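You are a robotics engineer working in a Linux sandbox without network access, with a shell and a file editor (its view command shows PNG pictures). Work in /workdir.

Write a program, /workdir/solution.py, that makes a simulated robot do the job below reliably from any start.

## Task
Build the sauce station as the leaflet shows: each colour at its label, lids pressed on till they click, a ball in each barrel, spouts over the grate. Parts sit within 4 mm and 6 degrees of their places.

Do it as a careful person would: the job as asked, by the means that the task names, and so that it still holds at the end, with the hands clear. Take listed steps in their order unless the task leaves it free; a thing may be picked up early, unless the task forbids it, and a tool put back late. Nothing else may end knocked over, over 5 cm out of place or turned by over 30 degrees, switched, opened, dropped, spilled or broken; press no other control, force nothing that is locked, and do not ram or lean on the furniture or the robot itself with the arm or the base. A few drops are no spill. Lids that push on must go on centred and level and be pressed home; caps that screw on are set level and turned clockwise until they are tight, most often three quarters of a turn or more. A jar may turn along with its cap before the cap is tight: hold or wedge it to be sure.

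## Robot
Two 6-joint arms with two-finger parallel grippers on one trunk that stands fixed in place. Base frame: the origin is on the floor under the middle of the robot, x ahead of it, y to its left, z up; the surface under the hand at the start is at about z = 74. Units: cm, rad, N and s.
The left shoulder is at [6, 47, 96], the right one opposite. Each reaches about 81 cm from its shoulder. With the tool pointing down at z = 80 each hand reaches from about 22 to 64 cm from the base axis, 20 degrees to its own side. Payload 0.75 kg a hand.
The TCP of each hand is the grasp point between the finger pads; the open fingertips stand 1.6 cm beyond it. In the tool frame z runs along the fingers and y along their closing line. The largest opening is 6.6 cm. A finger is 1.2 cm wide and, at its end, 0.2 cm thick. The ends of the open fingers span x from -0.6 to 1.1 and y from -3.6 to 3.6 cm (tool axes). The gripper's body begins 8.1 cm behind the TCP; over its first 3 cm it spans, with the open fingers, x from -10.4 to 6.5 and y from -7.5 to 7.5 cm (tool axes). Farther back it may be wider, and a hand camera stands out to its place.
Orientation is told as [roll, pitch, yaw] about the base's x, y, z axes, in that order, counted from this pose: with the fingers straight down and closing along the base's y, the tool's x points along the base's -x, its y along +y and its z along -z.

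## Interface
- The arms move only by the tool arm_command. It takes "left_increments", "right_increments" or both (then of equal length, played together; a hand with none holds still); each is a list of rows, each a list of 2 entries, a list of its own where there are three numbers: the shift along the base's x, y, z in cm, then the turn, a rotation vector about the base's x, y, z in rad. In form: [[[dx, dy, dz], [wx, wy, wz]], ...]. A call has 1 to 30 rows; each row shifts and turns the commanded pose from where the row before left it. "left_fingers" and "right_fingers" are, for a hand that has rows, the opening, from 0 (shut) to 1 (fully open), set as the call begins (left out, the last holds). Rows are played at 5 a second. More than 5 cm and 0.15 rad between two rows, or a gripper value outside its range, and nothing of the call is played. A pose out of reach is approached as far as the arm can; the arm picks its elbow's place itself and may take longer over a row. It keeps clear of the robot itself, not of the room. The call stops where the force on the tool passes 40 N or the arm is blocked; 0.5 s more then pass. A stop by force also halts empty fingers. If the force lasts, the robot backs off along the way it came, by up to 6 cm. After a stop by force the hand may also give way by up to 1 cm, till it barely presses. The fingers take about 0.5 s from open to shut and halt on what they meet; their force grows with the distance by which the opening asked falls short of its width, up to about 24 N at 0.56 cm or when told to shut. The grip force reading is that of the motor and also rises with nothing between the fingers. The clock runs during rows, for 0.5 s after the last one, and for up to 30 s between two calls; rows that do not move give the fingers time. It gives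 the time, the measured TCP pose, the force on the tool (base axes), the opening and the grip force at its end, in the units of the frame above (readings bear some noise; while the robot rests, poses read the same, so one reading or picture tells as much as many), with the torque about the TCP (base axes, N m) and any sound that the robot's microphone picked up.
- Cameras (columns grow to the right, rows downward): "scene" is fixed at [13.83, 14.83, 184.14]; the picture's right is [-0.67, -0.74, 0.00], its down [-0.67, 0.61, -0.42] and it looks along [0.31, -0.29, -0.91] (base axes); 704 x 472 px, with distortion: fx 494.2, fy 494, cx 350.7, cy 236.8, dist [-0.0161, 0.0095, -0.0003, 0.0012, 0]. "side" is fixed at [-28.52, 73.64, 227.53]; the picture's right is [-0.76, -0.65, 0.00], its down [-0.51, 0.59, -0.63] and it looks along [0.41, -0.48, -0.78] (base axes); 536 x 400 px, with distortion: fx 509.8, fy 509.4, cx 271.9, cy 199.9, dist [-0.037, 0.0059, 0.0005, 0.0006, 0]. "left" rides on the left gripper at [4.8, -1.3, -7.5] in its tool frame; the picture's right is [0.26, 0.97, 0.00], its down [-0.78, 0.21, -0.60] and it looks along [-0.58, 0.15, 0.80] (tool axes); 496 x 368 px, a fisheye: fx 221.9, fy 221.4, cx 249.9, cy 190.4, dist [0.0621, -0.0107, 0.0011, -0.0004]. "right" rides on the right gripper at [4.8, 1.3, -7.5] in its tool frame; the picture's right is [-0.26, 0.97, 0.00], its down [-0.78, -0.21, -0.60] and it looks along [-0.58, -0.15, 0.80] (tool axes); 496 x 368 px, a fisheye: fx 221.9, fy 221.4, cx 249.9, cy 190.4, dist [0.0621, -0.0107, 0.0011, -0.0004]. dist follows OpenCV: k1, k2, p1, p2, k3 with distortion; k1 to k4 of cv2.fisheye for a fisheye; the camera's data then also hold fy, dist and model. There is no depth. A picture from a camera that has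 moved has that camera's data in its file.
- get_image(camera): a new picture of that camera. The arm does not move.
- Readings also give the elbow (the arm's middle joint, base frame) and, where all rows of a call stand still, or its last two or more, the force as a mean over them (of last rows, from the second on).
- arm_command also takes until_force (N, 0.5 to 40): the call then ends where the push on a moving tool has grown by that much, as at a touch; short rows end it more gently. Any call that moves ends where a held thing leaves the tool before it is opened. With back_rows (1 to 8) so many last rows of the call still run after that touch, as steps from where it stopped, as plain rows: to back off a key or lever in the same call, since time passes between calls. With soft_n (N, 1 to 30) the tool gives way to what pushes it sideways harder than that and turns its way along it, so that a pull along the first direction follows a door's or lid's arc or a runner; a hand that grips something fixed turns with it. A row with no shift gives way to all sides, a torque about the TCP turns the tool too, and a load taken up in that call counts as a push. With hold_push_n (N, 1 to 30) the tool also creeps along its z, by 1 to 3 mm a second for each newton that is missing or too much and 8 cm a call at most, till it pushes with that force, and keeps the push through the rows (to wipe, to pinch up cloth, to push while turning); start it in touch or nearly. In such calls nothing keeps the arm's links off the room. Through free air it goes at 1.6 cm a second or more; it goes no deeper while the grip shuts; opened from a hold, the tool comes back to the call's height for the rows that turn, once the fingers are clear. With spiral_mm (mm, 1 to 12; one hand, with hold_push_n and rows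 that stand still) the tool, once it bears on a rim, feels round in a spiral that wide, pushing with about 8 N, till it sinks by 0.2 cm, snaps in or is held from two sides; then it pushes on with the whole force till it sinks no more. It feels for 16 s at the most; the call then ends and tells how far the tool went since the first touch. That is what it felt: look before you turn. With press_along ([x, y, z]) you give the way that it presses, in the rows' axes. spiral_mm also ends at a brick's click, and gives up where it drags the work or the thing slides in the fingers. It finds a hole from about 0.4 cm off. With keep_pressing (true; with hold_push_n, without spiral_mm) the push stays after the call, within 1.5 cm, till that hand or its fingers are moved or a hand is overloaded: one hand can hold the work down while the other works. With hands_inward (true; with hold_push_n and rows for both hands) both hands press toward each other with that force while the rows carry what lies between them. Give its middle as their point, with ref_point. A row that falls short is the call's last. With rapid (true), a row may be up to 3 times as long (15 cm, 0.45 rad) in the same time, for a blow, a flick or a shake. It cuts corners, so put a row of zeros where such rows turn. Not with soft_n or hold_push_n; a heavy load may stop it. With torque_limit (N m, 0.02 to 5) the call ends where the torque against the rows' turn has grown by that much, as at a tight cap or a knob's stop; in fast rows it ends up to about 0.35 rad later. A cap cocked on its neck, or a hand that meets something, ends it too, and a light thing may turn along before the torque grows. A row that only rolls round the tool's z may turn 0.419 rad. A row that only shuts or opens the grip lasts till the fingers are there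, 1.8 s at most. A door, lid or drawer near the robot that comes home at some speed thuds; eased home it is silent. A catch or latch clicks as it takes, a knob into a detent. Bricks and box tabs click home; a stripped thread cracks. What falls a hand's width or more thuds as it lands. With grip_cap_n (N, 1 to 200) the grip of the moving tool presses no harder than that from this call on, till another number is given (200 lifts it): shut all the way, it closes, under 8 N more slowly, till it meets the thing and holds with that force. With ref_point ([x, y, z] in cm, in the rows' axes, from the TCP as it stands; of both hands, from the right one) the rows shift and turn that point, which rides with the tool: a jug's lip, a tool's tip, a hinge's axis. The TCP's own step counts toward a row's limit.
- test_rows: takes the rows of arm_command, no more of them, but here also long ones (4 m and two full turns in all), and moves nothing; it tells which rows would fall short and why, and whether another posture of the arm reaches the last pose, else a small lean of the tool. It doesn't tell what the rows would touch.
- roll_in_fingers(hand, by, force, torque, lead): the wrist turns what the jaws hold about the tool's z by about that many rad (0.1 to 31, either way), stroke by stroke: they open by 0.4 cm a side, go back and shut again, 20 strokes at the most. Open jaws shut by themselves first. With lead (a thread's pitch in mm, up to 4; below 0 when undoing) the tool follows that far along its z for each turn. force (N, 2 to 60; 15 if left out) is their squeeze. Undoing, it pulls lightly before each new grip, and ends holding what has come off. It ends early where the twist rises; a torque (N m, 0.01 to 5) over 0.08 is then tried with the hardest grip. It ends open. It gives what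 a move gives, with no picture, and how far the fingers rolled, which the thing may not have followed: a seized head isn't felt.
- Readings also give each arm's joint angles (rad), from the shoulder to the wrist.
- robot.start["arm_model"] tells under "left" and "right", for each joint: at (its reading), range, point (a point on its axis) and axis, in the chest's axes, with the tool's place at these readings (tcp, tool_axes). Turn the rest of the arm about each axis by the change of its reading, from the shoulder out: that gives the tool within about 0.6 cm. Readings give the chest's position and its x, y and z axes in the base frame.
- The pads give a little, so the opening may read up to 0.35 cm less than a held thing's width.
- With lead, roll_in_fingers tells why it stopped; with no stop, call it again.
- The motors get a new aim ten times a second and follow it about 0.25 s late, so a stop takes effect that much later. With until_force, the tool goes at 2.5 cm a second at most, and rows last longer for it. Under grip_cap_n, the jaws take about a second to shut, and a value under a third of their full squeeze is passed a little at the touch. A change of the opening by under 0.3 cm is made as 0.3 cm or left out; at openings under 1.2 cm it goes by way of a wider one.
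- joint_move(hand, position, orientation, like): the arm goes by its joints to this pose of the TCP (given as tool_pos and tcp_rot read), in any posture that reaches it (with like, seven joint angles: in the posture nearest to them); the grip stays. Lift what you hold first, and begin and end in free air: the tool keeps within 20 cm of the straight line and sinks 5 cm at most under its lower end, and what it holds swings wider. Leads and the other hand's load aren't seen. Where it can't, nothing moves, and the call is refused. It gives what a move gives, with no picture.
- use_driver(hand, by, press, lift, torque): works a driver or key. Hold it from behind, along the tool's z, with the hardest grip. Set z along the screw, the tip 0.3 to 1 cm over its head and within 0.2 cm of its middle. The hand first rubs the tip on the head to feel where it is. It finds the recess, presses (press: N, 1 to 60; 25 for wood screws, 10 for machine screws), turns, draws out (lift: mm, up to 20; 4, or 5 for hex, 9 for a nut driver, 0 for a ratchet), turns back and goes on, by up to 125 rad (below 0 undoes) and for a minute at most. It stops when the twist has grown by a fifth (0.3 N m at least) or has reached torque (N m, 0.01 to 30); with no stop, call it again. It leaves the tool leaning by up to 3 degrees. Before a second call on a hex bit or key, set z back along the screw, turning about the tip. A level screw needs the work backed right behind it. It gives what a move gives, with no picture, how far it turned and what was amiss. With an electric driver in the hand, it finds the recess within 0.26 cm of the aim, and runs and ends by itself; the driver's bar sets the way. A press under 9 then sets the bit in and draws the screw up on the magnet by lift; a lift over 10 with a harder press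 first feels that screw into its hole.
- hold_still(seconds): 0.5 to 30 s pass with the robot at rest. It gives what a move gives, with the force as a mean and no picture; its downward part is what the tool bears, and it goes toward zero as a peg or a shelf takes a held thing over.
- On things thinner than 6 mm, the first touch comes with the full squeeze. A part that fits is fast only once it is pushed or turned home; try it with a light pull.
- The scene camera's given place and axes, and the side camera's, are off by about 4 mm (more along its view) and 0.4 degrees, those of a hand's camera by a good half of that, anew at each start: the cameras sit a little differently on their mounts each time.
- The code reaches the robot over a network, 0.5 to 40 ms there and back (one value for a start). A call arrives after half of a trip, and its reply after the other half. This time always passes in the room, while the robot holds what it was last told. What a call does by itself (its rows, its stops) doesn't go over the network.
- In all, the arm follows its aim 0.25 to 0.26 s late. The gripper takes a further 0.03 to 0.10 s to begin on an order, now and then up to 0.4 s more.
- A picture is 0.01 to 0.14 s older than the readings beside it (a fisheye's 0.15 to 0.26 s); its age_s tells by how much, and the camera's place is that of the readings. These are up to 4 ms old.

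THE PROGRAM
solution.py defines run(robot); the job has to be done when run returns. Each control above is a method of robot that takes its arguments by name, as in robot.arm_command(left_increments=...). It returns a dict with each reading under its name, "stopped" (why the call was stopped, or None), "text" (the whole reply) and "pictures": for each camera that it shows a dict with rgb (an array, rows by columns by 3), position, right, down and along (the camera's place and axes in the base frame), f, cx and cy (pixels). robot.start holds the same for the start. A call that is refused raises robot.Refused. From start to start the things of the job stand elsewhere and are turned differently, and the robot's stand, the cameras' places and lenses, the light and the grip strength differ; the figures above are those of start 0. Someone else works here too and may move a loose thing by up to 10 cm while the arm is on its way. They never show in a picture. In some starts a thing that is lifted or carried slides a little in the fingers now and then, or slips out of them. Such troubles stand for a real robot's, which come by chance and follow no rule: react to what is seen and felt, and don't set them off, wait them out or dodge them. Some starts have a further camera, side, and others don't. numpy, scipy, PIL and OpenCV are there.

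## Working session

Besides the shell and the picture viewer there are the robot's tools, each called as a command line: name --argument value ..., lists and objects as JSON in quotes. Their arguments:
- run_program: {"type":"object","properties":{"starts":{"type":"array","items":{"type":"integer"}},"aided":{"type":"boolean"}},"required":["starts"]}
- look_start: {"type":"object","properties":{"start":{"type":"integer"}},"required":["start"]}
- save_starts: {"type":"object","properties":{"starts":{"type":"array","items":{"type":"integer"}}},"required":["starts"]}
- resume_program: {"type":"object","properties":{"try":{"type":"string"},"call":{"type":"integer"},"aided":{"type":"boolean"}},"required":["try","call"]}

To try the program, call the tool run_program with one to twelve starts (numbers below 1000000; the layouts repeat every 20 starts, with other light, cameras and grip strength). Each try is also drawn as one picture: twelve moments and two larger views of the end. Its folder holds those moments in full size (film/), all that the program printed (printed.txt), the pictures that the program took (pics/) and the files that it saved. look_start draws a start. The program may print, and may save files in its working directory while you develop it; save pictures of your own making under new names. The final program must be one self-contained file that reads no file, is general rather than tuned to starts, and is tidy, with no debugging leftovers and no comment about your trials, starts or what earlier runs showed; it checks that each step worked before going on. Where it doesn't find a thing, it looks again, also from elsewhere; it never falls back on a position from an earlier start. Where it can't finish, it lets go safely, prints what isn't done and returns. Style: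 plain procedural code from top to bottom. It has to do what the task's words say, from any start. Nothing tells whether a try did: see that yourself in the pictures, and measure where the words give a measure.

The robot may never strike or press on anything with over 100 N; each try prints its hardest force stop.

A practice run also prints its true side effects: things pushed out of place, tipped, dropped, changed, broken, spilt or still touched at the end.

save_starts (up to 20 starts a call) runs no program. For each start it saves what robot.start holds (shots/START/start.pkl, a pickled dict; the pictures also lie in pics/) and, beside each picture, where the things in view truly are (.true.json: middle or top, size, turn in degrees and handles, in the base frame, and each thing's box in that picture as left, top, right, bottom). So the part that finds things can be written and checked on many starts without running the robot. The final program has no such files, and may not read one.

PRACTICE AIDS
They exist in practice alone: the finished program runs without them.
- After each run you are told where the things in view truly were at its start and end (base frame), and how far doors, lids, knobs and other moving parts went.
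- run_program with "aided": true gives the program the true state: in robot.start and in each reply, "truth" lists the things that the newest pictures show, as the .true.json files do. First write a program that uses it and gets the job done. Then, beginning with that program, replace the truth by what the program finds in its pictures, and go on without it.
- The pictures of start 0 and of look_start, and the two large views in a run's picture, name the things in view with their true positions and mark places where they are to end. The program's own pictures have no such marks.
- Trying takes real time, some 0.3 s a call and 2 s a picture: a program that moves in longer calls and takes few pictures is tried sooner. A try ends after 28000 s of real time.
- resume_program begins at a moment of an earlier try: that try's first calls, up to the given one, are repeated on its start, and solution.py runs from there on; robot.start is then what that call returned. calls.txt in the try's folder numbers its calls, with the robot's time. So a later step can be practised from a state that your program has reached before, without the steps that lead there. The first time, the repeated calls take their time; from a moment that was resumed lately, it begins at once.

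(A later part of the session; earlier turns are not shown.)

run_program --starts '[300,301,304,306,307,308,310,311,323,333,337,339]'

```text
start 300: the program ran to its end; ended at 1364 s after 767 calls; force stops 0; side effects: none; picture: runs/035_start300/film.png
truly, at the start (base frame, cm): sauce station middle [50.4, -8.9, 77.3], turned -95.0 degrees; brown sauce jar middle [59.7, 12.4, 79.4], turned -93.0 degrees; pump barrel middle [44.5, -30.9, 80.4], turned -87.0 degrees; valve ball middle [41.5, 29.1, 75.2], turned -93.0 degrees; pump spring middle [37.0, -31.8, 76.6], turned -87.0 degrees; brown plunger middle [55.8, -43.6, 79.1], turned -87.0 degrees; yellow sauce jar middle [60.6, 29.8, 79.4], turned -93.0 degrees; pump barrel middle [44.8, -37.5, 80.4], turned -87.0 degrees; valve ball middle [41.2, 22.1, 75.2], turned -93.0 degrees; pump spring middle [37.4, -38.2, 76.6], turned -87.0 degrees; yellow plunger middle [55.1, -30.4, 79.1], turned -87.0 degrees; red sauce jar middle [60.1, 21.1, 79.4], turned -93.0 degrees; pump barrel middle [45.1, -44.1, 80.4], turned -87.0 degrees; valve ball middle [40.8, 15.1, 75.2], turned -93.0 degrees; pump spring middle [37.7, -44.5, 76.6], turned -87.0 degrees; red plunger middle [55.4, -37.0, 79.1], turned -87.0 degrees
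truly, at the end (base frame, cm): sauce station middle [39.4, -6.0, 77.3], turned -90.0 degrees; brown sauce jar middle [42.7, 2.6, 80.2], turned -112.0 degrees; pump barrel middle [42.6, -6.1, 82.4], turned -59.0 degrees; pump spring middle [42.7, 2.6, 88.9], turned -115.0 degrees; brown plunger middle [39.7, 2.6, 88.4], turned -89.0 degrees; yellow sauce jar middle [42.6, -6.1, 80.2], turned -131.0 degrees; pump barrel middle [42.7, 2.6, 82.4], turned -73.0 degrees; pump spring middle [42.6, -6.1, 88.9], turned -65.0 degrees; yellow plunger middle [39.5, -6.1, 88.4], turned -90.0 degrees; red sauce jar middle [42.6, -14.7, 80.2], turned -148.0 degrees; pump barrel middle [42.5, -14.7, 82.4], turned -50.0 degrees; pump spring middle [42.5, -14.7, 88.9], turned -49.0 degrees; red plunger middle [39.5, -14.7, 88.4], turned -90.0 degrees; drip grate middle [34.7, -6.1, 76.1], turned 90.0 degrees; brown pump lid middle [42.7, 2.6, 85.4], turned 69.0 degrees; yellow pump lid middle [42.6, -6.1, 85.4], turned 89.0 degrees
The sauce station is built.

start 301: the program ran to its end; ended at 1422 s after 770 calls; force stops 0; side effects: none; picture: runs/035_start301/film.png
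truly, at the start (base frame, cm): sauce station middle [43.6, -4.4, 77.3], turned -88.0 degrees; brown sauce jar middle [53.8, 17.5, 79.4], turned -90.0 degrees; pump barrel middle [40.7, -24.7, 80.4], turned -87.0 degrees; valve ball middle [34.8, 33.2, 75.2], turned -90.0 degrees; pump spring middle [33.2, -25.7, 76.6], turned -87.0 degrees; brown plunger middle [52.0, -37.3, 79.1], turned -87.0 degrees; yellow sauce jar middle [53.8, 34.9, 79.4], turned -90.0 degrees; pump barrel middle [41.0, -31.3, 80.4], turned -87.0 degrees; valve ball middle [34.8, 26.2, 75.2], turned -90.0 degrees; pump spring middle [33.5, -32.1, 76.6], turned -87.0 degrees; yellow plunger middle [51.3, -24.1, 79.1], turned -87.0 degrees; red sauce jar middle [53.8, 26.2, 79.4], turned -90.0 degrees; pump barrel middle [41.4, -37.9, 80.4], turned -87.0 degrees; valve ball middle [34.8, 19.2, 75.2], turned -90.0 degrees; pump spring middle [33.9, -38.4, 76.6], turned -87.0 degrees; red plunger middle [51.6, -30.7, 79.1], turned -87.0 degrees
truly, at the end (base frame, cm): sauce station middle [38.5, -3.1, 77.3], turned -87.0 degrees; brown sauce jar middle [41.3, 5.7, 80.2], turned -106.0 degrees; pump barrel middle [42.2, -11.6, 82.4], turned -66.0 degrees; pump spring middle [41.4, 5.8, 88.9], turned -117.0 degrees; brown plunger middle [38.3, 5.5, 88.4], turned -85.0 degrees; yellow sauce jar middle [41.7, -3.0, 80.2], turned -136.0 degrees; pump barrel middle [41.3, 5.7, 82.4], turned -86.0 degrees; pump spring middle [41.8, -3.0, 89.0], turned -87.0 degrees; yellow plunger middle [38.8, -3.1, 88.5], turned -87.0 degrees; red sauce jar middle [42.2, -11.6, 80.2], turned -72.0 degrees; pump barrel middle [41.8, -3.0, 82.5], turned -48.0 degrees; pump spring middle [42.3, -11.7, 88.9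], turned -63.0 degrees; red plunger middle [39.2, -11.8, 88.4], turned -87.0 degrees; drip grate middle [33.8, -3.3, 76.1], turned 93.0 degrees; brown pump lid middle [41.3, 5.7, 85.4], turned 167.0 degrees; yellow pump lid middle [41.7, -2.9, 85.5], turned 84.0 degrees
The sauce station is built.

start 304: the program ran to its end; ended at 1518 s after 871 calls; force stops 0; side effects: none; picture: runs/035_start304/film.png
truly, at the start (base frame, cm): sauce station middle [56.3, -4.6, 77.3], turned 91.0 degrees; brown sauce jar middle [61.9, 17.9, 79.4], turned -89.0 degrees; pump barrel middle [48.0, -26.2, 80.4], turned -95.0 degrees; valve ball middle [42.7, 33.4, 75.2], turned -89.0 degrees; pump spring middle [40.4, -26.0, 76.6], turned -95.0 degrees; brown plunger middle [57.3, -40.4, 79.1], turned -95.0 degrees; yellow sauce jar middle [61.7, 35.3, 79.4], turned -89.0 degrees; pump barrel middle [47.4, -32.8, 80.4], turned -95.0 degrees; valve ball middle [42.8, 26.4, 75.2], turned -89.0 degrees; pump spring middle [39.9, -32.4, 76.6], turned -95.0 degrees; yellow plunger middle [58.5, -27.2, 79.1], turned -95.0 degrees; red sauce jar middle [61.8, 26.6, 79.4], turned -89.0 degrees; pump barrel middle [46.7, -39.4, 80.4], turned -95.0 degrees; valve ball middle [42.9, 19.4, 75.2], turned -89.0 degrees; pump spring middle [39.3, -38.8, 76.6], turned -95.0 degrees; red plunger middle [57.9, -33.8, 79.1], turned -95.0 degrees
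truly, at the end (base frame, cm): sauce station middle [42.8, -14.1, 77.3], turned -2.0 degrees; brown sauce jar middle [34.3, -10.6, 80.2], turned -120.0 degrees; pump barrel middle [42.8, -10.9, 82.5], turned -75.0 degrees; pump spring middle [51.4, -11.3, 88.9], turned -95.0 degrees; brown plunger middle [34.3, -13.8, 88.4], turned -3.0 degrees; yellow sauce jar middle [42.8, -10.9, 80.2], turned -116.0 degrees; pump barrel middle [51.4, -11.2, 82.4], turned -75.0 degrees; pump spring middle [42.8, -10.8, 89.0], turned -82.0 degrees; yellow plunger middle [42.8, -13.9, 88.5], turned -2.0 degrees; red sauce jar middle [51.5, -11.3, 80.2], turned -141.0 degrees; pump barrel middle [34.4, -10.7, 82.4], turned -51.0 degrees; pump spring middle [34.3, -10.6, 88.9], turned -62.0 degrees; red plunger middle [51.3, -14.2, 88.4], turned -2.0 degrees; drip grate middle [42.5, -18.8, 76.1], turned -2.0 degrees; brown pump lid middle [34.3, -10.6, 85.4], turned 55.0 degrees; yellow pump lid middle [42.8, -10.9, 85.5], turned 97.0 degrees
The sauce station is built.

start 306: the program ran to its end; ended at 1389 s after 781 calls; force stops 0; side effects: none; picture: runs/035_start306/film.png
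truly, at the start (base frame, cm): sauce station middle [48.7, -9.1, 77.3], turned -86.0 degrees; brown sauce jar middle [59.0, 11.9, 79.4], turned -95.0 degrees; pump barrel middle [49.5, -30.2, 80.4], turned -96.0 degrees; valve ball middle [41.3, 29.0, 75.2], turned -95.0 degrees; pump spring middle [42.0, -29.9, 76.6], turned -96.0 degrees; brown plunger middle [58.8, -44.4, 79.1], turned -96.0 degrees; yellow sauce jar middle [60.3, 29.2, 79.4], turned -95.0 degrees; pump barrel middle [48.9, -36.7, 80.4], turned -96.0 degrees; valve ball middle [40.7, 22.1, 75.2], turned -95.0 degrees; pump spring middle [41.4, -36.3, 76.6], turned -96.0 degrees; yellow plunger middle [60.1, -31.2, 79.1], turned -96.0 degrees; red sauce jar middle [59.7, 20.6, 79.4], turned -95.0 degrees; pump barrel middle [48.2, -43.3, 80.4], turned -96.0 degrees; valve ball middle [40.2, 15.1, 75.2], turned -95.0 degrees; pump spring middle [40.8, -42.7, 76.6], turned -96.0 degrees; red plunger middle [59.5, -37.8, 79.1], turned -96.0 degrees
truly, at the end (base frame, cm): sauce station middle [41.9, -6.5, 77.3], turned -89.0 degrees; brown sauce jar middle [45.0, 2.2, 80.2], turned -110.0 degrees; pump barrel middle [45.3, -15.0, 82.4], turned -80.0 degrees; pump spring middle [45.0, 2.3, 88.9], turned -115.0 degrees; brown plunger middle [41.9, 2.2, 88.4], turned -89.0 degrees; yellow sauce jar middle [45.1, -6.4, 80.2], turned -149.0 degrees; pump barrel middle [45.0, 2.2, 82.4], turned -87.0 degrees; pump spring middle [45.2, -6.4, 88.9], turned -78.0 degrees; yellow plunger middle [42.2, -6.4, 88.4], turned -89.0 degrees; red sauce jar middle [45.2, -15.0, 80.2], turned -151.0 degrees; pump barrel middle [45.1, -6.4, 82.4], turned -50.0 degrees; pump spring middle [45.4, -15.0, 88.9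], turned -67.0 degrees; red plunger middle [42.3, -15.0, 88.4], turned -89.0 degrees; drip grate middle [37.2, -6.6, 76.1], turned 91.0 degrees; brown pump lid middle [45.0, 2.2, 85.4], turned 71.0 degrees; yellow pump lid middle [45.1, -6.4, 85.4], turned 102.0 degrees
The sauce station is built.

start 307: the program ran to its end; ended at 1637 s after 948 calls; force stops 0; side effects: none; picture: runs/035_start307/film.png
truly, at the start (base frame, cm): sauce station middle [50.2, -3.7, 77.3], turned 139.0 degrees; brown sauce jar middle [53.8, 17.5, 79.4], turned -90.0 degrees; pump barrel middle [46.1, -24.9, 80.4], turned -90.0 degrees; valve ball middle [34.8, 33.2, 75.2], turned -90.0 degrees; pump spring middle [38.6, -25.4, 76.6], turned -90.0 degrees; brown plunger middle [56.8, -38.0, 79.1], turned -90.0 degrees; yellow sauce jar middle [53.8, 34.9, 79.4], turned -90.0 degrees; pump barrel middle [46.1, -31.5, 80.4], turned -90.0 degrees; valve ball middle [34.8, 26.2, 75.2], turned -90.0 degrees; pump spring middle [38.6, -31.8, 76.6], turned -90.0 degrees; yellow plunger middle [56.7, -24.8, 79.1], turned -90.0 degrees; red sauce jar middle [53.8, 26.2, 79.4], turned -90.0 degrees; pump barrel middle [46.1, -38.1, 80.4], turned -90.0 degrees; valve ball middle [34.8, 19.2, 75.2], turned -90.0 degrees; pump spring middle [38.6, -38.2, 76.6], turned -90.0 degrees; red plunger middle [56.8, -31.4, 79.1], turned -90.0 degrees
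truly, at the end (base frame, cm): sauce station middle [43.4, -1.7, 77.3], turned -3.0 degrees; brown sauce jar middle [35.0, 1.9, 80.2], turned -123.0 degrees; pump barrel middle [35.1, 1.9, 82.4], turned -63.0 degrees; pump spring middle [52.4, 1.1, 88.9], turned -119.0 degrees; brown plunger middle [35.0, -1.2, 88.4], turned -4.0 degrees; yellow sauce jar middle [43.6, 1.4, 80.2], turned -124.0 degrees; pump barrel middle [43.6, 1.3, 82.4], turned -43.0 degrees; valve ball middle [52.4, 1.1, 78.4], turned -94.0 degrees; pump spring middle [43.7, 1.3, 88.9], turned -21.0 degrees; yellow plunger middle [43.5, -1.7, 88.4], turned -3.0 degrees; red sauce jar middle [52.2, 1.0, 80.2], turned -75.0 degrees; pump barrel middle [52.3, 1.0, 82.4], turned -25.0 degrees; valve ball middle [43.6, 1.3, 78.4], turned -91.0 degrees; pump spring middle [35.1, 1.9, 88.9], turned -41.0 degrees; red plunger middle [52.2, -2.0, 88.4], turned -4.0 degrees; drip grate middle [43.3, -6.2, 76.1], turned -3.0 degrees
The sauce station is built.

start 308: the program ran to its end; ended at 1380 s after 772 calls; force stops 0; side effects: none; picture: runs/035_start308/film.png
truly, at the start (base frame, cm): sauce station middle [46.7, -3.8, 77.3], turned -89.0 degrees; brown sauce jar middle [54.3, 16.9, 79.4], turned -89.0 degrees; pump barrel middle [42.3, -26.5, 80.4], turned -94.0 degrees; valve ball middle [35.0, 32.3, 75.2], turned -89.0 degrees; pump spring middle [34.8, -26.5, 76.6], turned -94.0 degrees; brown plunger middle [52.1, -40.4, 79.1], turned -94.0 degrees; yellow sauce jar middle [54.0, 34.3, 79.4], turned -89.0 degrees; pump barrel middle [41.9, -33.1, 80.4], turned -94.0 degrees; valve ball middle [35.1, 25.3, 75.2], turned -89.0 degrees; pump spring middle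 [34.4, -32.9, 76.6], turned -94.0 degrees; yellow plunger middle [53.0, -27.2, 79.1], turned -94.0 degrees; red sauce jar middle [54.1, 25.6, 79.4], turned -89.0 degrees; pump barrel middle [41.5, -39.7, 80.4], turned -94.0 degrees; valve ball middle [35.2, 18.3, 75.2], turned -89.0 degrees; pump spring middle [34.0, -39.3, 76.6], turned -94.0 degrees; red plunger middle [52.5, -33.8, 79.1], turned -94.0 degrees
truly, at the end (base frame, cm): sauce station middle [36.7, -3.9, 77.3], turned -89.0 degrees; brown sauce jar middle [39.7, 4.7, 80.2], turned -109.0 degrees; pump barrel middle [40.1, -3.8, 82.4], turned -70.0 degrees; valve ball middle [39.8, 4.8, 78.4], turned -109.0 degrees; pump spring middle [39.7, 4.7, 88.9], turned -121.0 degrees; brown plunger middle [36.6, 4.5, 88.4], turned -86.0 degrees; yellow sauce jar middle [40.0, -3.9, 80.2], turned -140.0 degrees; pump barrel middle [39.7, 4.8, 82.4], turned -29.0 degrees; valve ball middle [40.2, -3.8, 78.4], turned -112.0 degrees; pump spring middle [40.1, -3.8, 88.9], turned -69.0 degrees; yellow plunger middle [37.1, -4.0, 88.4], turned -88.0 degrees; red sauce jar middle [40.1, -12.4, 80.2], turned -78.0 degrees; pump barrel middle [40.1, -12.3, 82.4], turned -62.0 degrees; valve ball middle [40.2, -12.3, 78.4], turned -129.0 degrees; pump spring middle [40.2, -12.4, 88.9], turned -70.0 degrees; red plunger middle [37.1, -12.4, 88.4], turned -88.0 degrees
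The sauce station is built.

start 310: the program ran to its end; ended at 1268 s after 685 calls; force stops 0; side effects: none; picture: runs/035_start310/film.png
truly, at the start (base frame, cm): sauce station middle [43.7, -4.5, 77.3], turned -86.0 degrees; brown sauce jar middle [48.8, 17.5, 79.4], turned -90.0 degrees; pump barrel middle [37.1, -25.5, 80.4], turned -84.0 degrees; valve ball middle [29.8, 33.2, 75.2], turned -90.0 degrees; pump spring middle [29.7, -26.8, 76.6], turned -84.0 degrees; brown plunger middle [49.1, -37.4, 79.1], turned -84.0 degrees; yellow sauce jar middle [48.8, 34.9, 79.4], turned -90.0 degrees; pump barrel middle [37.8, -32.0, 80.4], turned -84.0 degrees; valve ball middle [29.8, 26.2, 75.2], turned -90.0 degrees; pump spring middle [30.4, -33.2, 76.6], turned -84.0 degrees; yellow plunger middle [47.6, -24.3, 79.1], turned -84.0 degrees; red sauce jar middle [48.8, 26.2, 79.4], turned -90.0 degrees; pump barrel middle [38.5, -38.6, 80.4], turned -84.0 degrees; valve ball middle [29.8, 19.2, 75.2], turned -90.0 degrees; pump spring middle [31.1, -39.5, 76.6], turned -84.0 degrees; red plunger middle [48.4, -30.9, 79.1], turned -84.0 degrees
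truly, at the end (base frame, cm): sauce station middle [39.2, -3.7, 77.3], turned -85.0 degrees; brown sauce jar middle [41.6, 5.2, 80.2], turned -95.0 degrees; pump barrel middle [42.4, -3.5, 82.4], turned -74.0 degrees; pump spring middle [41.4, 5.1, 88.9], turned -120.0 degrees; brown plunger middle [38.5, 4.8, 88.4], turned -83.0 degrees; yellow sauce jar middle [42.4, -3.4, 80.2], turned -146.0 degrees; pump barrel middle [41.5, 5.1, 82.4], turned -83.0 degrees; pump spring middle [42.3, -3.5, 88.9], turned -63.0 degrees; yellow plunger middle [39.4, -3.8, 88.4], turned -85.0 degrees; red sauce jar middle [43.1, -12.0, 80.2], turned -75.0 degrees; pump barrel middle [43.1, -12.0, 82.4], turned -56.0 degrees; pump spring middle [43.0, -12.1, 88.9], turned -62.0 degrees; red plunger middle [40.1, -12.3, 88.4], turned -85.0 degrees; drip grate middle [34.5, -4.1, 76.1], turned 95.0 degrees; brown pump lid middle [41.6, 5.2, 85.4], turned 65.0 degrees; yellow pump lid middle [42.4, -3.4, 85.4], turned 105.0 degrees
The sauce station is built.

start 311: the program ran to its end; ended at 1373 s after 744 calls; force stops 0; side effects: none; picture: runs/035_start311/film.png
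truly, at the start (base frame, cm): sauce station middle [41.3, -3.7, 77.3], turned -96.0 degrees; brown sauce jar middle [56.2, 17.2, 79.4], turned -91.0 degrees; pump barrel middle [42.5, -26.6, 80.4], turned -97.0 degrees; valve ball middle [37.4, 33.1, 75.2], turned -91.0 degrees; pump spring middle [35.0, -26.2, 76.6], turned -97.0 degrees; brown plunger middle [51.4, -41.1, 79.1], turned -97.0 degrees; yellow sauce jar middle [56.4, 34.6, 79.4], turned -91.0 degrees; pump barrel middle [41.6, -33.2, 80.4], turned -97.0 degrees; valve ball middle [37.3, 26.1, 75.2], turned -91.0 degrees; pump spring middle [34.2, -32.6, 76.6], turned -97.0 degrees; yellow plunger middle [53.0, -28.0, 79.1], turned -97.0 degrees; red sauce jar middle [56.3, 25.9, 79.4], turned -91.0 degrees; pump barrel middle [40.8, -39.7, 80.4], turned -97.0 degrees; valve ball middle [37.3, 19.1, 75.2], turned -91.0 degrees; pump spring middle [33.4, -38.9, 76.6], turned -97.0 degrees; red plunger middle [52.2, -34.5, 79.1], turned -97.0 degrees
truly, at the end (base frame, cm): sauce station middle [38.7, -2.9, 77.3], turned -85.0 degrees; brown sauce jar middle [41.1, 6.0, 80.2], turned -105.0 degrees; pump barrel middle [42.8, -11.2, 82.5], turned -87.0 degrees; valve ball middle [41.1, 6.1, 78.4], turned -114.0 degrees; pump spring middle [41.0, 6.1, 88.9], turned -126.0 degrees; brown plunger middle [38.0, 5.7, 88.4], turned -84.0 degrees; yellow sauce jar middle [42.0, -2.7, 80.2], turned -136.0 degrees; pump barrel middle [41.1, 6.1, 82.4], turned -97.0 degrees; valve ball middle [42.0, -2.6, 78.4], turned -106.0 degrees; pump spring middle [42.0, -2.7, 88.8], turned -80.0 degrees; yellow plunger middle [39.0, -3.0, 88.3], turned -85.0 degrees; red sauce jar middle [42.7, -11.2, 80.2],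 turned -75.0 degrees; pump barrel middle [42.0, -2.7, 82.4], turned -67.0 degrees; valve ball middle [42.8, -11.2, 78.5], turned -111.0 degrees; pump spring middle [42.8, -11.1, 89.0], turned -72.0 degrees; red plunger middle [39.8, -11.5, 88.5], turned -85.0 degrees
The sauce station is built.

start 323: the program ran to its end; ended at 1540 s after 846 calls; force stops 0; side effects: none; picture: runs/035_start323/film.png
truly, at the start (base frame, cm): sauce station middle [53.5, -4.0, 77.3], turned 84.0 degrees; brown sauce jar middle [60.5, 18.4, 79.4], turned -90.0 degrees; pump barrel middle [44.9, -24.5, 80.4], turned -90.0 degrees; valve ball middle [41.5, 34.1, 75.2], turned -90.0 degrees; pump spring middle [37.4, -25.0, 76.6], turned -90.0 degrees; brown plunger middle [55.6, -37.6, 79.1], turned -90.0 degrees; yellow sauce jar middle [60.5, 35.8, 79.4], turned -90.0 degrees; pump barrel middle [45.0, -31.1, 80.4], turned -90.0 degrees; valve ball middle [41.5, 27.1, 75.2], turned -90.0 degrees; pump spring middle [37.5, -31.4, 76.6], turned -90.0 degrees; yellow plunger middle [55.5, -24.4, 79.1], turned -90.0 degrees; red sauce jar middle [60.5, 27.1, 79.4], turned -90.0 degrees; pump barrel middle [45.0, -37.7, 80.4], turned -90.0 degrees; valve ball middle [41.5, 20.1, 75.2], turned -90.0 degrees; pump spring middle [37.5, -37.8, 76.6], turned -90.0 degrees; red plunger middle [55.6, -31.0, 79.1], turned -90.0 degrees
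truly, at the end (base frame, cm): sauce station middle [44.9, -4.4, 77.3], turned -2.0 degrees; brown sauce jar middle [36.5, -0.9, 80.2], turned -113.0 degrees; pump barrel middle [53.6, -1.5, 82.4], turned -101.0 degrees; valve ball middle [53.6, -1.6, 78.4], turned -110.0 degrees; pump spring middle [53.6, -1.6, 88.9], turned -124.0 degrees; brown plunger middle [36.3, -3.9, 88.4], turned -3.0 degrees; yellow sauce jar middle [45.0, -1.3, 80.2], turned -124.0 degrees; pump barrel middle [44.9, -1.3, 82.4], turned -60.0 degrees; valve ball middle [45.0, -1.2, 78.4], turned -115.0 degrees; pump spring middle [44.9, -1.2, 88.9], turned -113.0 degrees; yellow plunger middle [44.7, -4.2, 88.4], turned -3.0 degrees; red sauce jar middle [53.6, -1.6, 80.2], turned -63.0 degrees; pump barrel middle [36.5, -1.0, 82.4], turned -44.0 degrees; valve ball middle [36.5, -0.9, 78.4], turned -120.0 degrees; pump spring middle [36.5, -0.9, 88.9], turned -48.0 degrees; red plunger middle [53.4, -4.6, 88.4], turned -3.0 degrees
The sauce station is built.

start 333: the program ran to its end; ended at 1670 s after 922 calls; force stops 1, the hardest at 40 N; side effects: none; picture: runs/035_start333/film.png
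truly, at the start (base frame, cm): sauce station middle [42.3, -17.1, 77.3], turned 167.0 degrees; brown sauce jar middle [50.5, 6.8, 79.4], turned -90.0 degrees; pump barrel middle [35.4, -36.2, 80.4], turned -86.0 degrees; valve ball middle [31.4, 22.4, 75.2], turned -90.0 degrees; pump spring middle [27.9, -37.3, 76.6], turned -86.0 degrees; brown plunger middle [47.0, -48.6, 79.1], turned -86.0 degrees; yellow sauce jar middle [50.4, 24.2, 79.4], turned -90.0 degrees; pump barrel middle [35.9, -42.8, 80.4], turned -86.0 degrees; valve ball middle [31.5, 15.4, 75.2], turned -90.0 degrees; pump spring middle [28.4, -43.7, 76.6], turned -86.0 degrees; yellow plunger middle [46.0, -35.4, 79.1], turned -86.0 degrees; red sauce jar middle [50.5, 15.5, 79.4], turned -90.0 degrees; pump barrel middle [36.4, -49.4, 80.4], turned -86.0 degrees; valve ball middle [31.5, 8.4, 75.2], turned -90.0 degrees; pump spring middle [28.9, -50.1, 76.6], turned -86.0 degrees; red plunger middle [46.5, -42.0, 79.1], turned -86.0 degrees
truly, at the end (base frame, cm): sauce station middle [40.7, -9.0, 77.3], turned -5.0 degrees; brown sauce jar middle [32.4, -5.2, 80.2], turned -115.0 degrees; pump barrel middle [32.4, -5.2, 82.4], turned -54.0 degrees; pump spring middle [49.7, -6.7, 89.0], turned -137.0 degrees; brown plunger middle [32.1, -8.3, 88.4], turned -5.0 degrees; yellow sauce jar middle [41.0, -5.8, 80.2], turned -117.0 degrees; pump barrel middle [41.0, -5.7, 82.4], turned -35.0 degrees; pump spring middle [32.4, -5.2, 88.9], turned -38.0 degrees; yellow plunger middle [40.8, -8.7, 88.3], turned -5.0 degrees; red sauce jar middle [49.6, -6.7, 80.2], turned -74.0 degrees; pump barrel middle [49.6, -6.7, 82.5], turned -57.0 degrees; pump spring middle [41.0, -5.6, 88.8], turned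 -37.0 degrees; red plunger middle [49.2, -9.8, 88.5], turned -7.0 degrees; drip grate middle [40.3, -13.6, 76.1], turned -5.0 degrees; brown pump lid middle [32.4, -5.2, 85.4], turned 65.0 degrees; yellow pump lid middle [41.0, -5.8, 85.3], turned 94.0 degrees
The sauce station is built.

start 337: the program ran to its end; ended at 1368 s after 740 calls; force stops 0; side effects: none; picture: runs/035_start337/film.png
truly, at the start (base frame, cm): sauce station middle [49.6, -2.9, 77.3], turned 14.0 degrees; brown sauce jar middle [54.0, 17.8, 79.4], turned -91.0 degrees; pump barrel middle [42.3, -22.7, 80.4], turned -89.0 degrees; valve ball middle [35.3, 33.9, 75.2], turned -91.0 degrees; pump spring middle [34.8, -23.4, 76.6], turned -89.0 degrees; brown plunger middle [53.2, -35.7, 79.1], turned -89.0 degrees; yellow sauce jar middle [54.4, 35.2, 79.4], turned -91.0 degrees; pump barrel middle [42.4, -29.3, 80.4], turned -89.0 degrees; valve ball middle [35.2, 26.9, 75.2], turned -91.0 degrees; pump spring middle [34.9, -29.8, 76.6], turned -89.0 degrees; yellow plunger middle [52.9, -22.5, 79.1], turned -89.0 degrees; red sauce jar middle [54.2, 26.5, 79.4], turned -91.0 degrees; pump barrel middle [42.5, -35.9, 80.4], turned -89.0 degrees; valve ball middle [35.1, 19.9, 75.2], turned -91.0 degrees; pump spring middle [35.0, -36.2, 76.6], turned -89.0 degrees; red plunger middle [53.0, -29.1, 79.1], turned -89.0 degrees
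truly, at the end (base frame, cm): sauce station middle [45.4, -2.7, 77.3], turned -4.0 degrees; brown sauce jar middle [37.1, 1.0, 80.2], turned -114.0 degrees; pump barrel middle [45.7, 0.3, 82.4], turned -55.0 degrees; valve ball middle [37.2, 0.8, 78.4], turned -119.0 degrees; pump spring middle [54.4, -0.1, 89.0], turned -129.0 degrees; brown plunger middle [37.0, -2.1, 88.4], turned -4.0 degrees; yellow sauce jar middle [45.7, 0.4, 80.2], turned -135.0 degrees; pump barrel middle [54.4, -0.2, 82.5], turned -34.0 degrees; valve ball middle [45.7, 0.4, 78.4], turned -113.0 degrees; pump spring middle [45.7, 0.3, 88.9], turned -125.0 degrees; yellow plunger middle [45.4, -2.6, 88.4], turned -5.0 degrees; red sauce jar middle [54.3, -0.2, 80.2], turned -64.0 degrees; pump barrel middle [37.1, 0.9, 82.4], turned -53.0 degrees; valve ball middle [54.4, -0.2, 78.5], turned -94.0 degrees; pump spring middle [37.2, 0.9, 88.9], turned -53.0 degrees; red plunger middle [54.2, -3.2, 88.5], turned -4.0 degrees
The sauce station is built.

start 339: the program ran to its end; ended at 1505 s after 780 calls; force stops 0; side effects: none; picture: runs/035_start339/film.png
truly, at the start (base frame, cm): sauce station middle [55.5, -3.9, 77.3], turned -44.0 degrees; brown sauce jar middle [58.8, 17.5, 79.4], turned -90.0 degrees; pump barrel middle [47.7, -25.0, 80.4], turned -87.0 degrees; valve ball middle [39.8, 33.2, 75.2], turned -90.0 degrees; pump spring middle [40.2, -25.9, 76.6], turned -87.0 degrees; brown plunger middle [59.0, -37.6, 79.1], turned -87.0 degrees; yellow sauce jar middle [58.8, 34.9, 79.4], turned -90.0 degrees; pump barrel middle [48.0, -31.6, 80.4], turned -87.0 degrees; valve ball middle [39.8, 26.2, 75.2], turned -90.0 degrees; pump spring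 middle [40.6, -32.3, 76.6], turned -87.0 degrees; yellow plunger middle [58.3, -24.4, 79.1], turned -87.0 degrees; red sauce jar middle [58.8, 26.2, 79.4], turned -90.0 degrees; pump barrel middle [48.4, -38.2, 80.4], turned -87.0 degrees; valve ball middle [39.8, 19.2, 75.2], turned -90.0 degrees; pump spring middle [40.9, -38.6, 76.6], turned -87.0 degrees; red plunger middle [58.6, -31.0, 79.1], turned -87.0 degrees
truly, at the end (base frame, cm): sauce station middle [41.4, -2.6, 77.3], turned -89.0 degrees; brown sauce jar middle [44.5, 6.1, 80.2], turned -110.0 degrees; pump barrel middle [44.6, 6.1, 82.5], turned -100.0 degrees; valve ball middle [44.6, -11.0, 78.4], turned -123.0 degrees; pump spring middle [40.0, -25.5, 76.6], turned -86.0 degrees; brown plunger middle [58.8, -36.9, 79.0], turned -90.0 degrees; yellow sauce jar middle [44.7, -2.6, 80.2], turned -129.0 degrees; pump barrel middle [44.6, -11.0, 82.4], turned -69.0 degrees; valve ball middle [44.6, -2.6, 78.5], turned -122.0 degrees; pump spring middle [40.4, -31.9, 76.6], turned -87.0 degrees; yellow plunger middle [58.0, -23.9, 79.0], turned -86.0 degrees; red sauce jar middle [44.7, -11.1, 80.2], turned -77.0 degrees; pump barrel middle [44.6, -2.6, 82.5], turned -51.0 degrees; valve ball middle [39.8, 19.2, 75.2], turned -90.0 degrees; pump spring middle [40.8, -38.1, 76.6], turned -87.0 degrees; red plunger middle [58.4, -30.5, 79.0], turned -86.0 degrees
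Stopped because the ball cannot be found. Steps not done: ball, spring, plunger.
```

```bash
cd /workdir; ls runs/035_start339/pics | tail -40; tail -60 runs/035_start339/calls.txt; ls src dev; grep -n "cannot be found" src/*.py
```

```text
779_right.json
779_right.png
781_right.json
781_right.png
786_scene.json
786_scene.png
788_right.json
788_right.png
790_right.json
790_right.png
793_scene.json
793_scene.png
795_right.json
795_right.png
797_right.json
797_right.png
802_scene.json
802_scene.png
804_right.json
804_right.png
806_right.json
806_right.png
809_scene.json
809_scene.png
811_right.json
811_right.png
813_right.json
813_right.png
818_scene.json
818_scene.png
820_right.json
820_right.png
822_right.json
822_right.png
825_scene.json
825_scene.png
827_right.json
827_right.png
829_right.json
829_right.png
721 1361.6 s get_image
722 1364.5 s arm_command
723 1368.8 s arm_command
724 1368.9 s get_image
725 1375.2 s arm_command
726 1375.2 s get_image
727 1379.8 s arm_command
728 1379.8 s get_image
729 1382.8 s arm_command
730 1384.5 s arm_command
731 1386.1 s arm_command
732 1390.0 s arm_command
733 1390.0 s get_image
734 1396.2 s arm_command
735 1396.2 s get_image
736 1399.6 s arm_command
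737 1399.7 s get_image
738 1402.9 s arm_command
739 1407.3 s arm_command
740 1407.3 s get_image
741 1413.9 s arm_command
742 1413.9 s get_image
743 1418.5 s arm_command
744 1418.5 s get_image
745 1421.8 s arm_command
746 1423.6 s arm_command
747 1425.1 s arm_command
748 1429.0 s arm_command
749 1429.1 s get_image
750 1435.1 s arm_command
751 1435.1 s get_image
752 1439.1 s arm_command
753 1439.1 s get_image
754 1441.8 s arm_command
755 1446.1 s arm_command
756 1446.2 s get_image
757 1452.5 s arm_command
758 1452.5 s get_image
759 1457.0 s arm_command
760 1457.0 s get_image
761 1460.3 s arm_command
762 1462.0 s arm_command
763 1463.7 s arm_command
764 1467.8 s arm_command
765 1467.8 s get_image
766 1474.2 s arm_command
767 1474.2 s get_image
768 1478.5 s arm_command
769 1478.5 s get_image
770 1481.3 s arm_command
771 1485.6 s arm_command
772 1485.7 s get_image
773 1491.9 s arm_command
774 1491.9 s get_image
775 1495.9 s arm_command
776 1496.0 s get_image
777 1498.5 s arm_command
778 1502.9 s arm_command
779 1504.0 s arm_command
780 1505.2 s arm_command
dev:
ba.py
ba2.py
base0.py
calls.py
cases.py
crop.py
dims.py
ed.py
ends.py
fit0.py
geo.py
harness.py
heard.py
kin.py
lib.py
mock.py
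mont.py
moves.py
n.sh
see.py
slips.py
t9.py
tools.py
verify.py
vgrate.py
x_bore.py
x_drop.py
x_far.py
x_grate.py
x_hem.py
x_noise.py
x_relay.py
x_resumed.py
x_rim.py
x_slide.py
x_survey.py

src:
a_geometry.py
b_shapes.py
c_state.py
d_vision.py
e_motion.py
f_search.py
g_plan.py
h_slide.py
i_job.py
src/h_slide.py:159:    raise Mishap("the station cannot be found")
src/i_job.py:93:    raise Mishap(f"the {kind} cannot be found")
src/i_job.py:566:        expect(name in things(), f"the {name} cannot be found")
```

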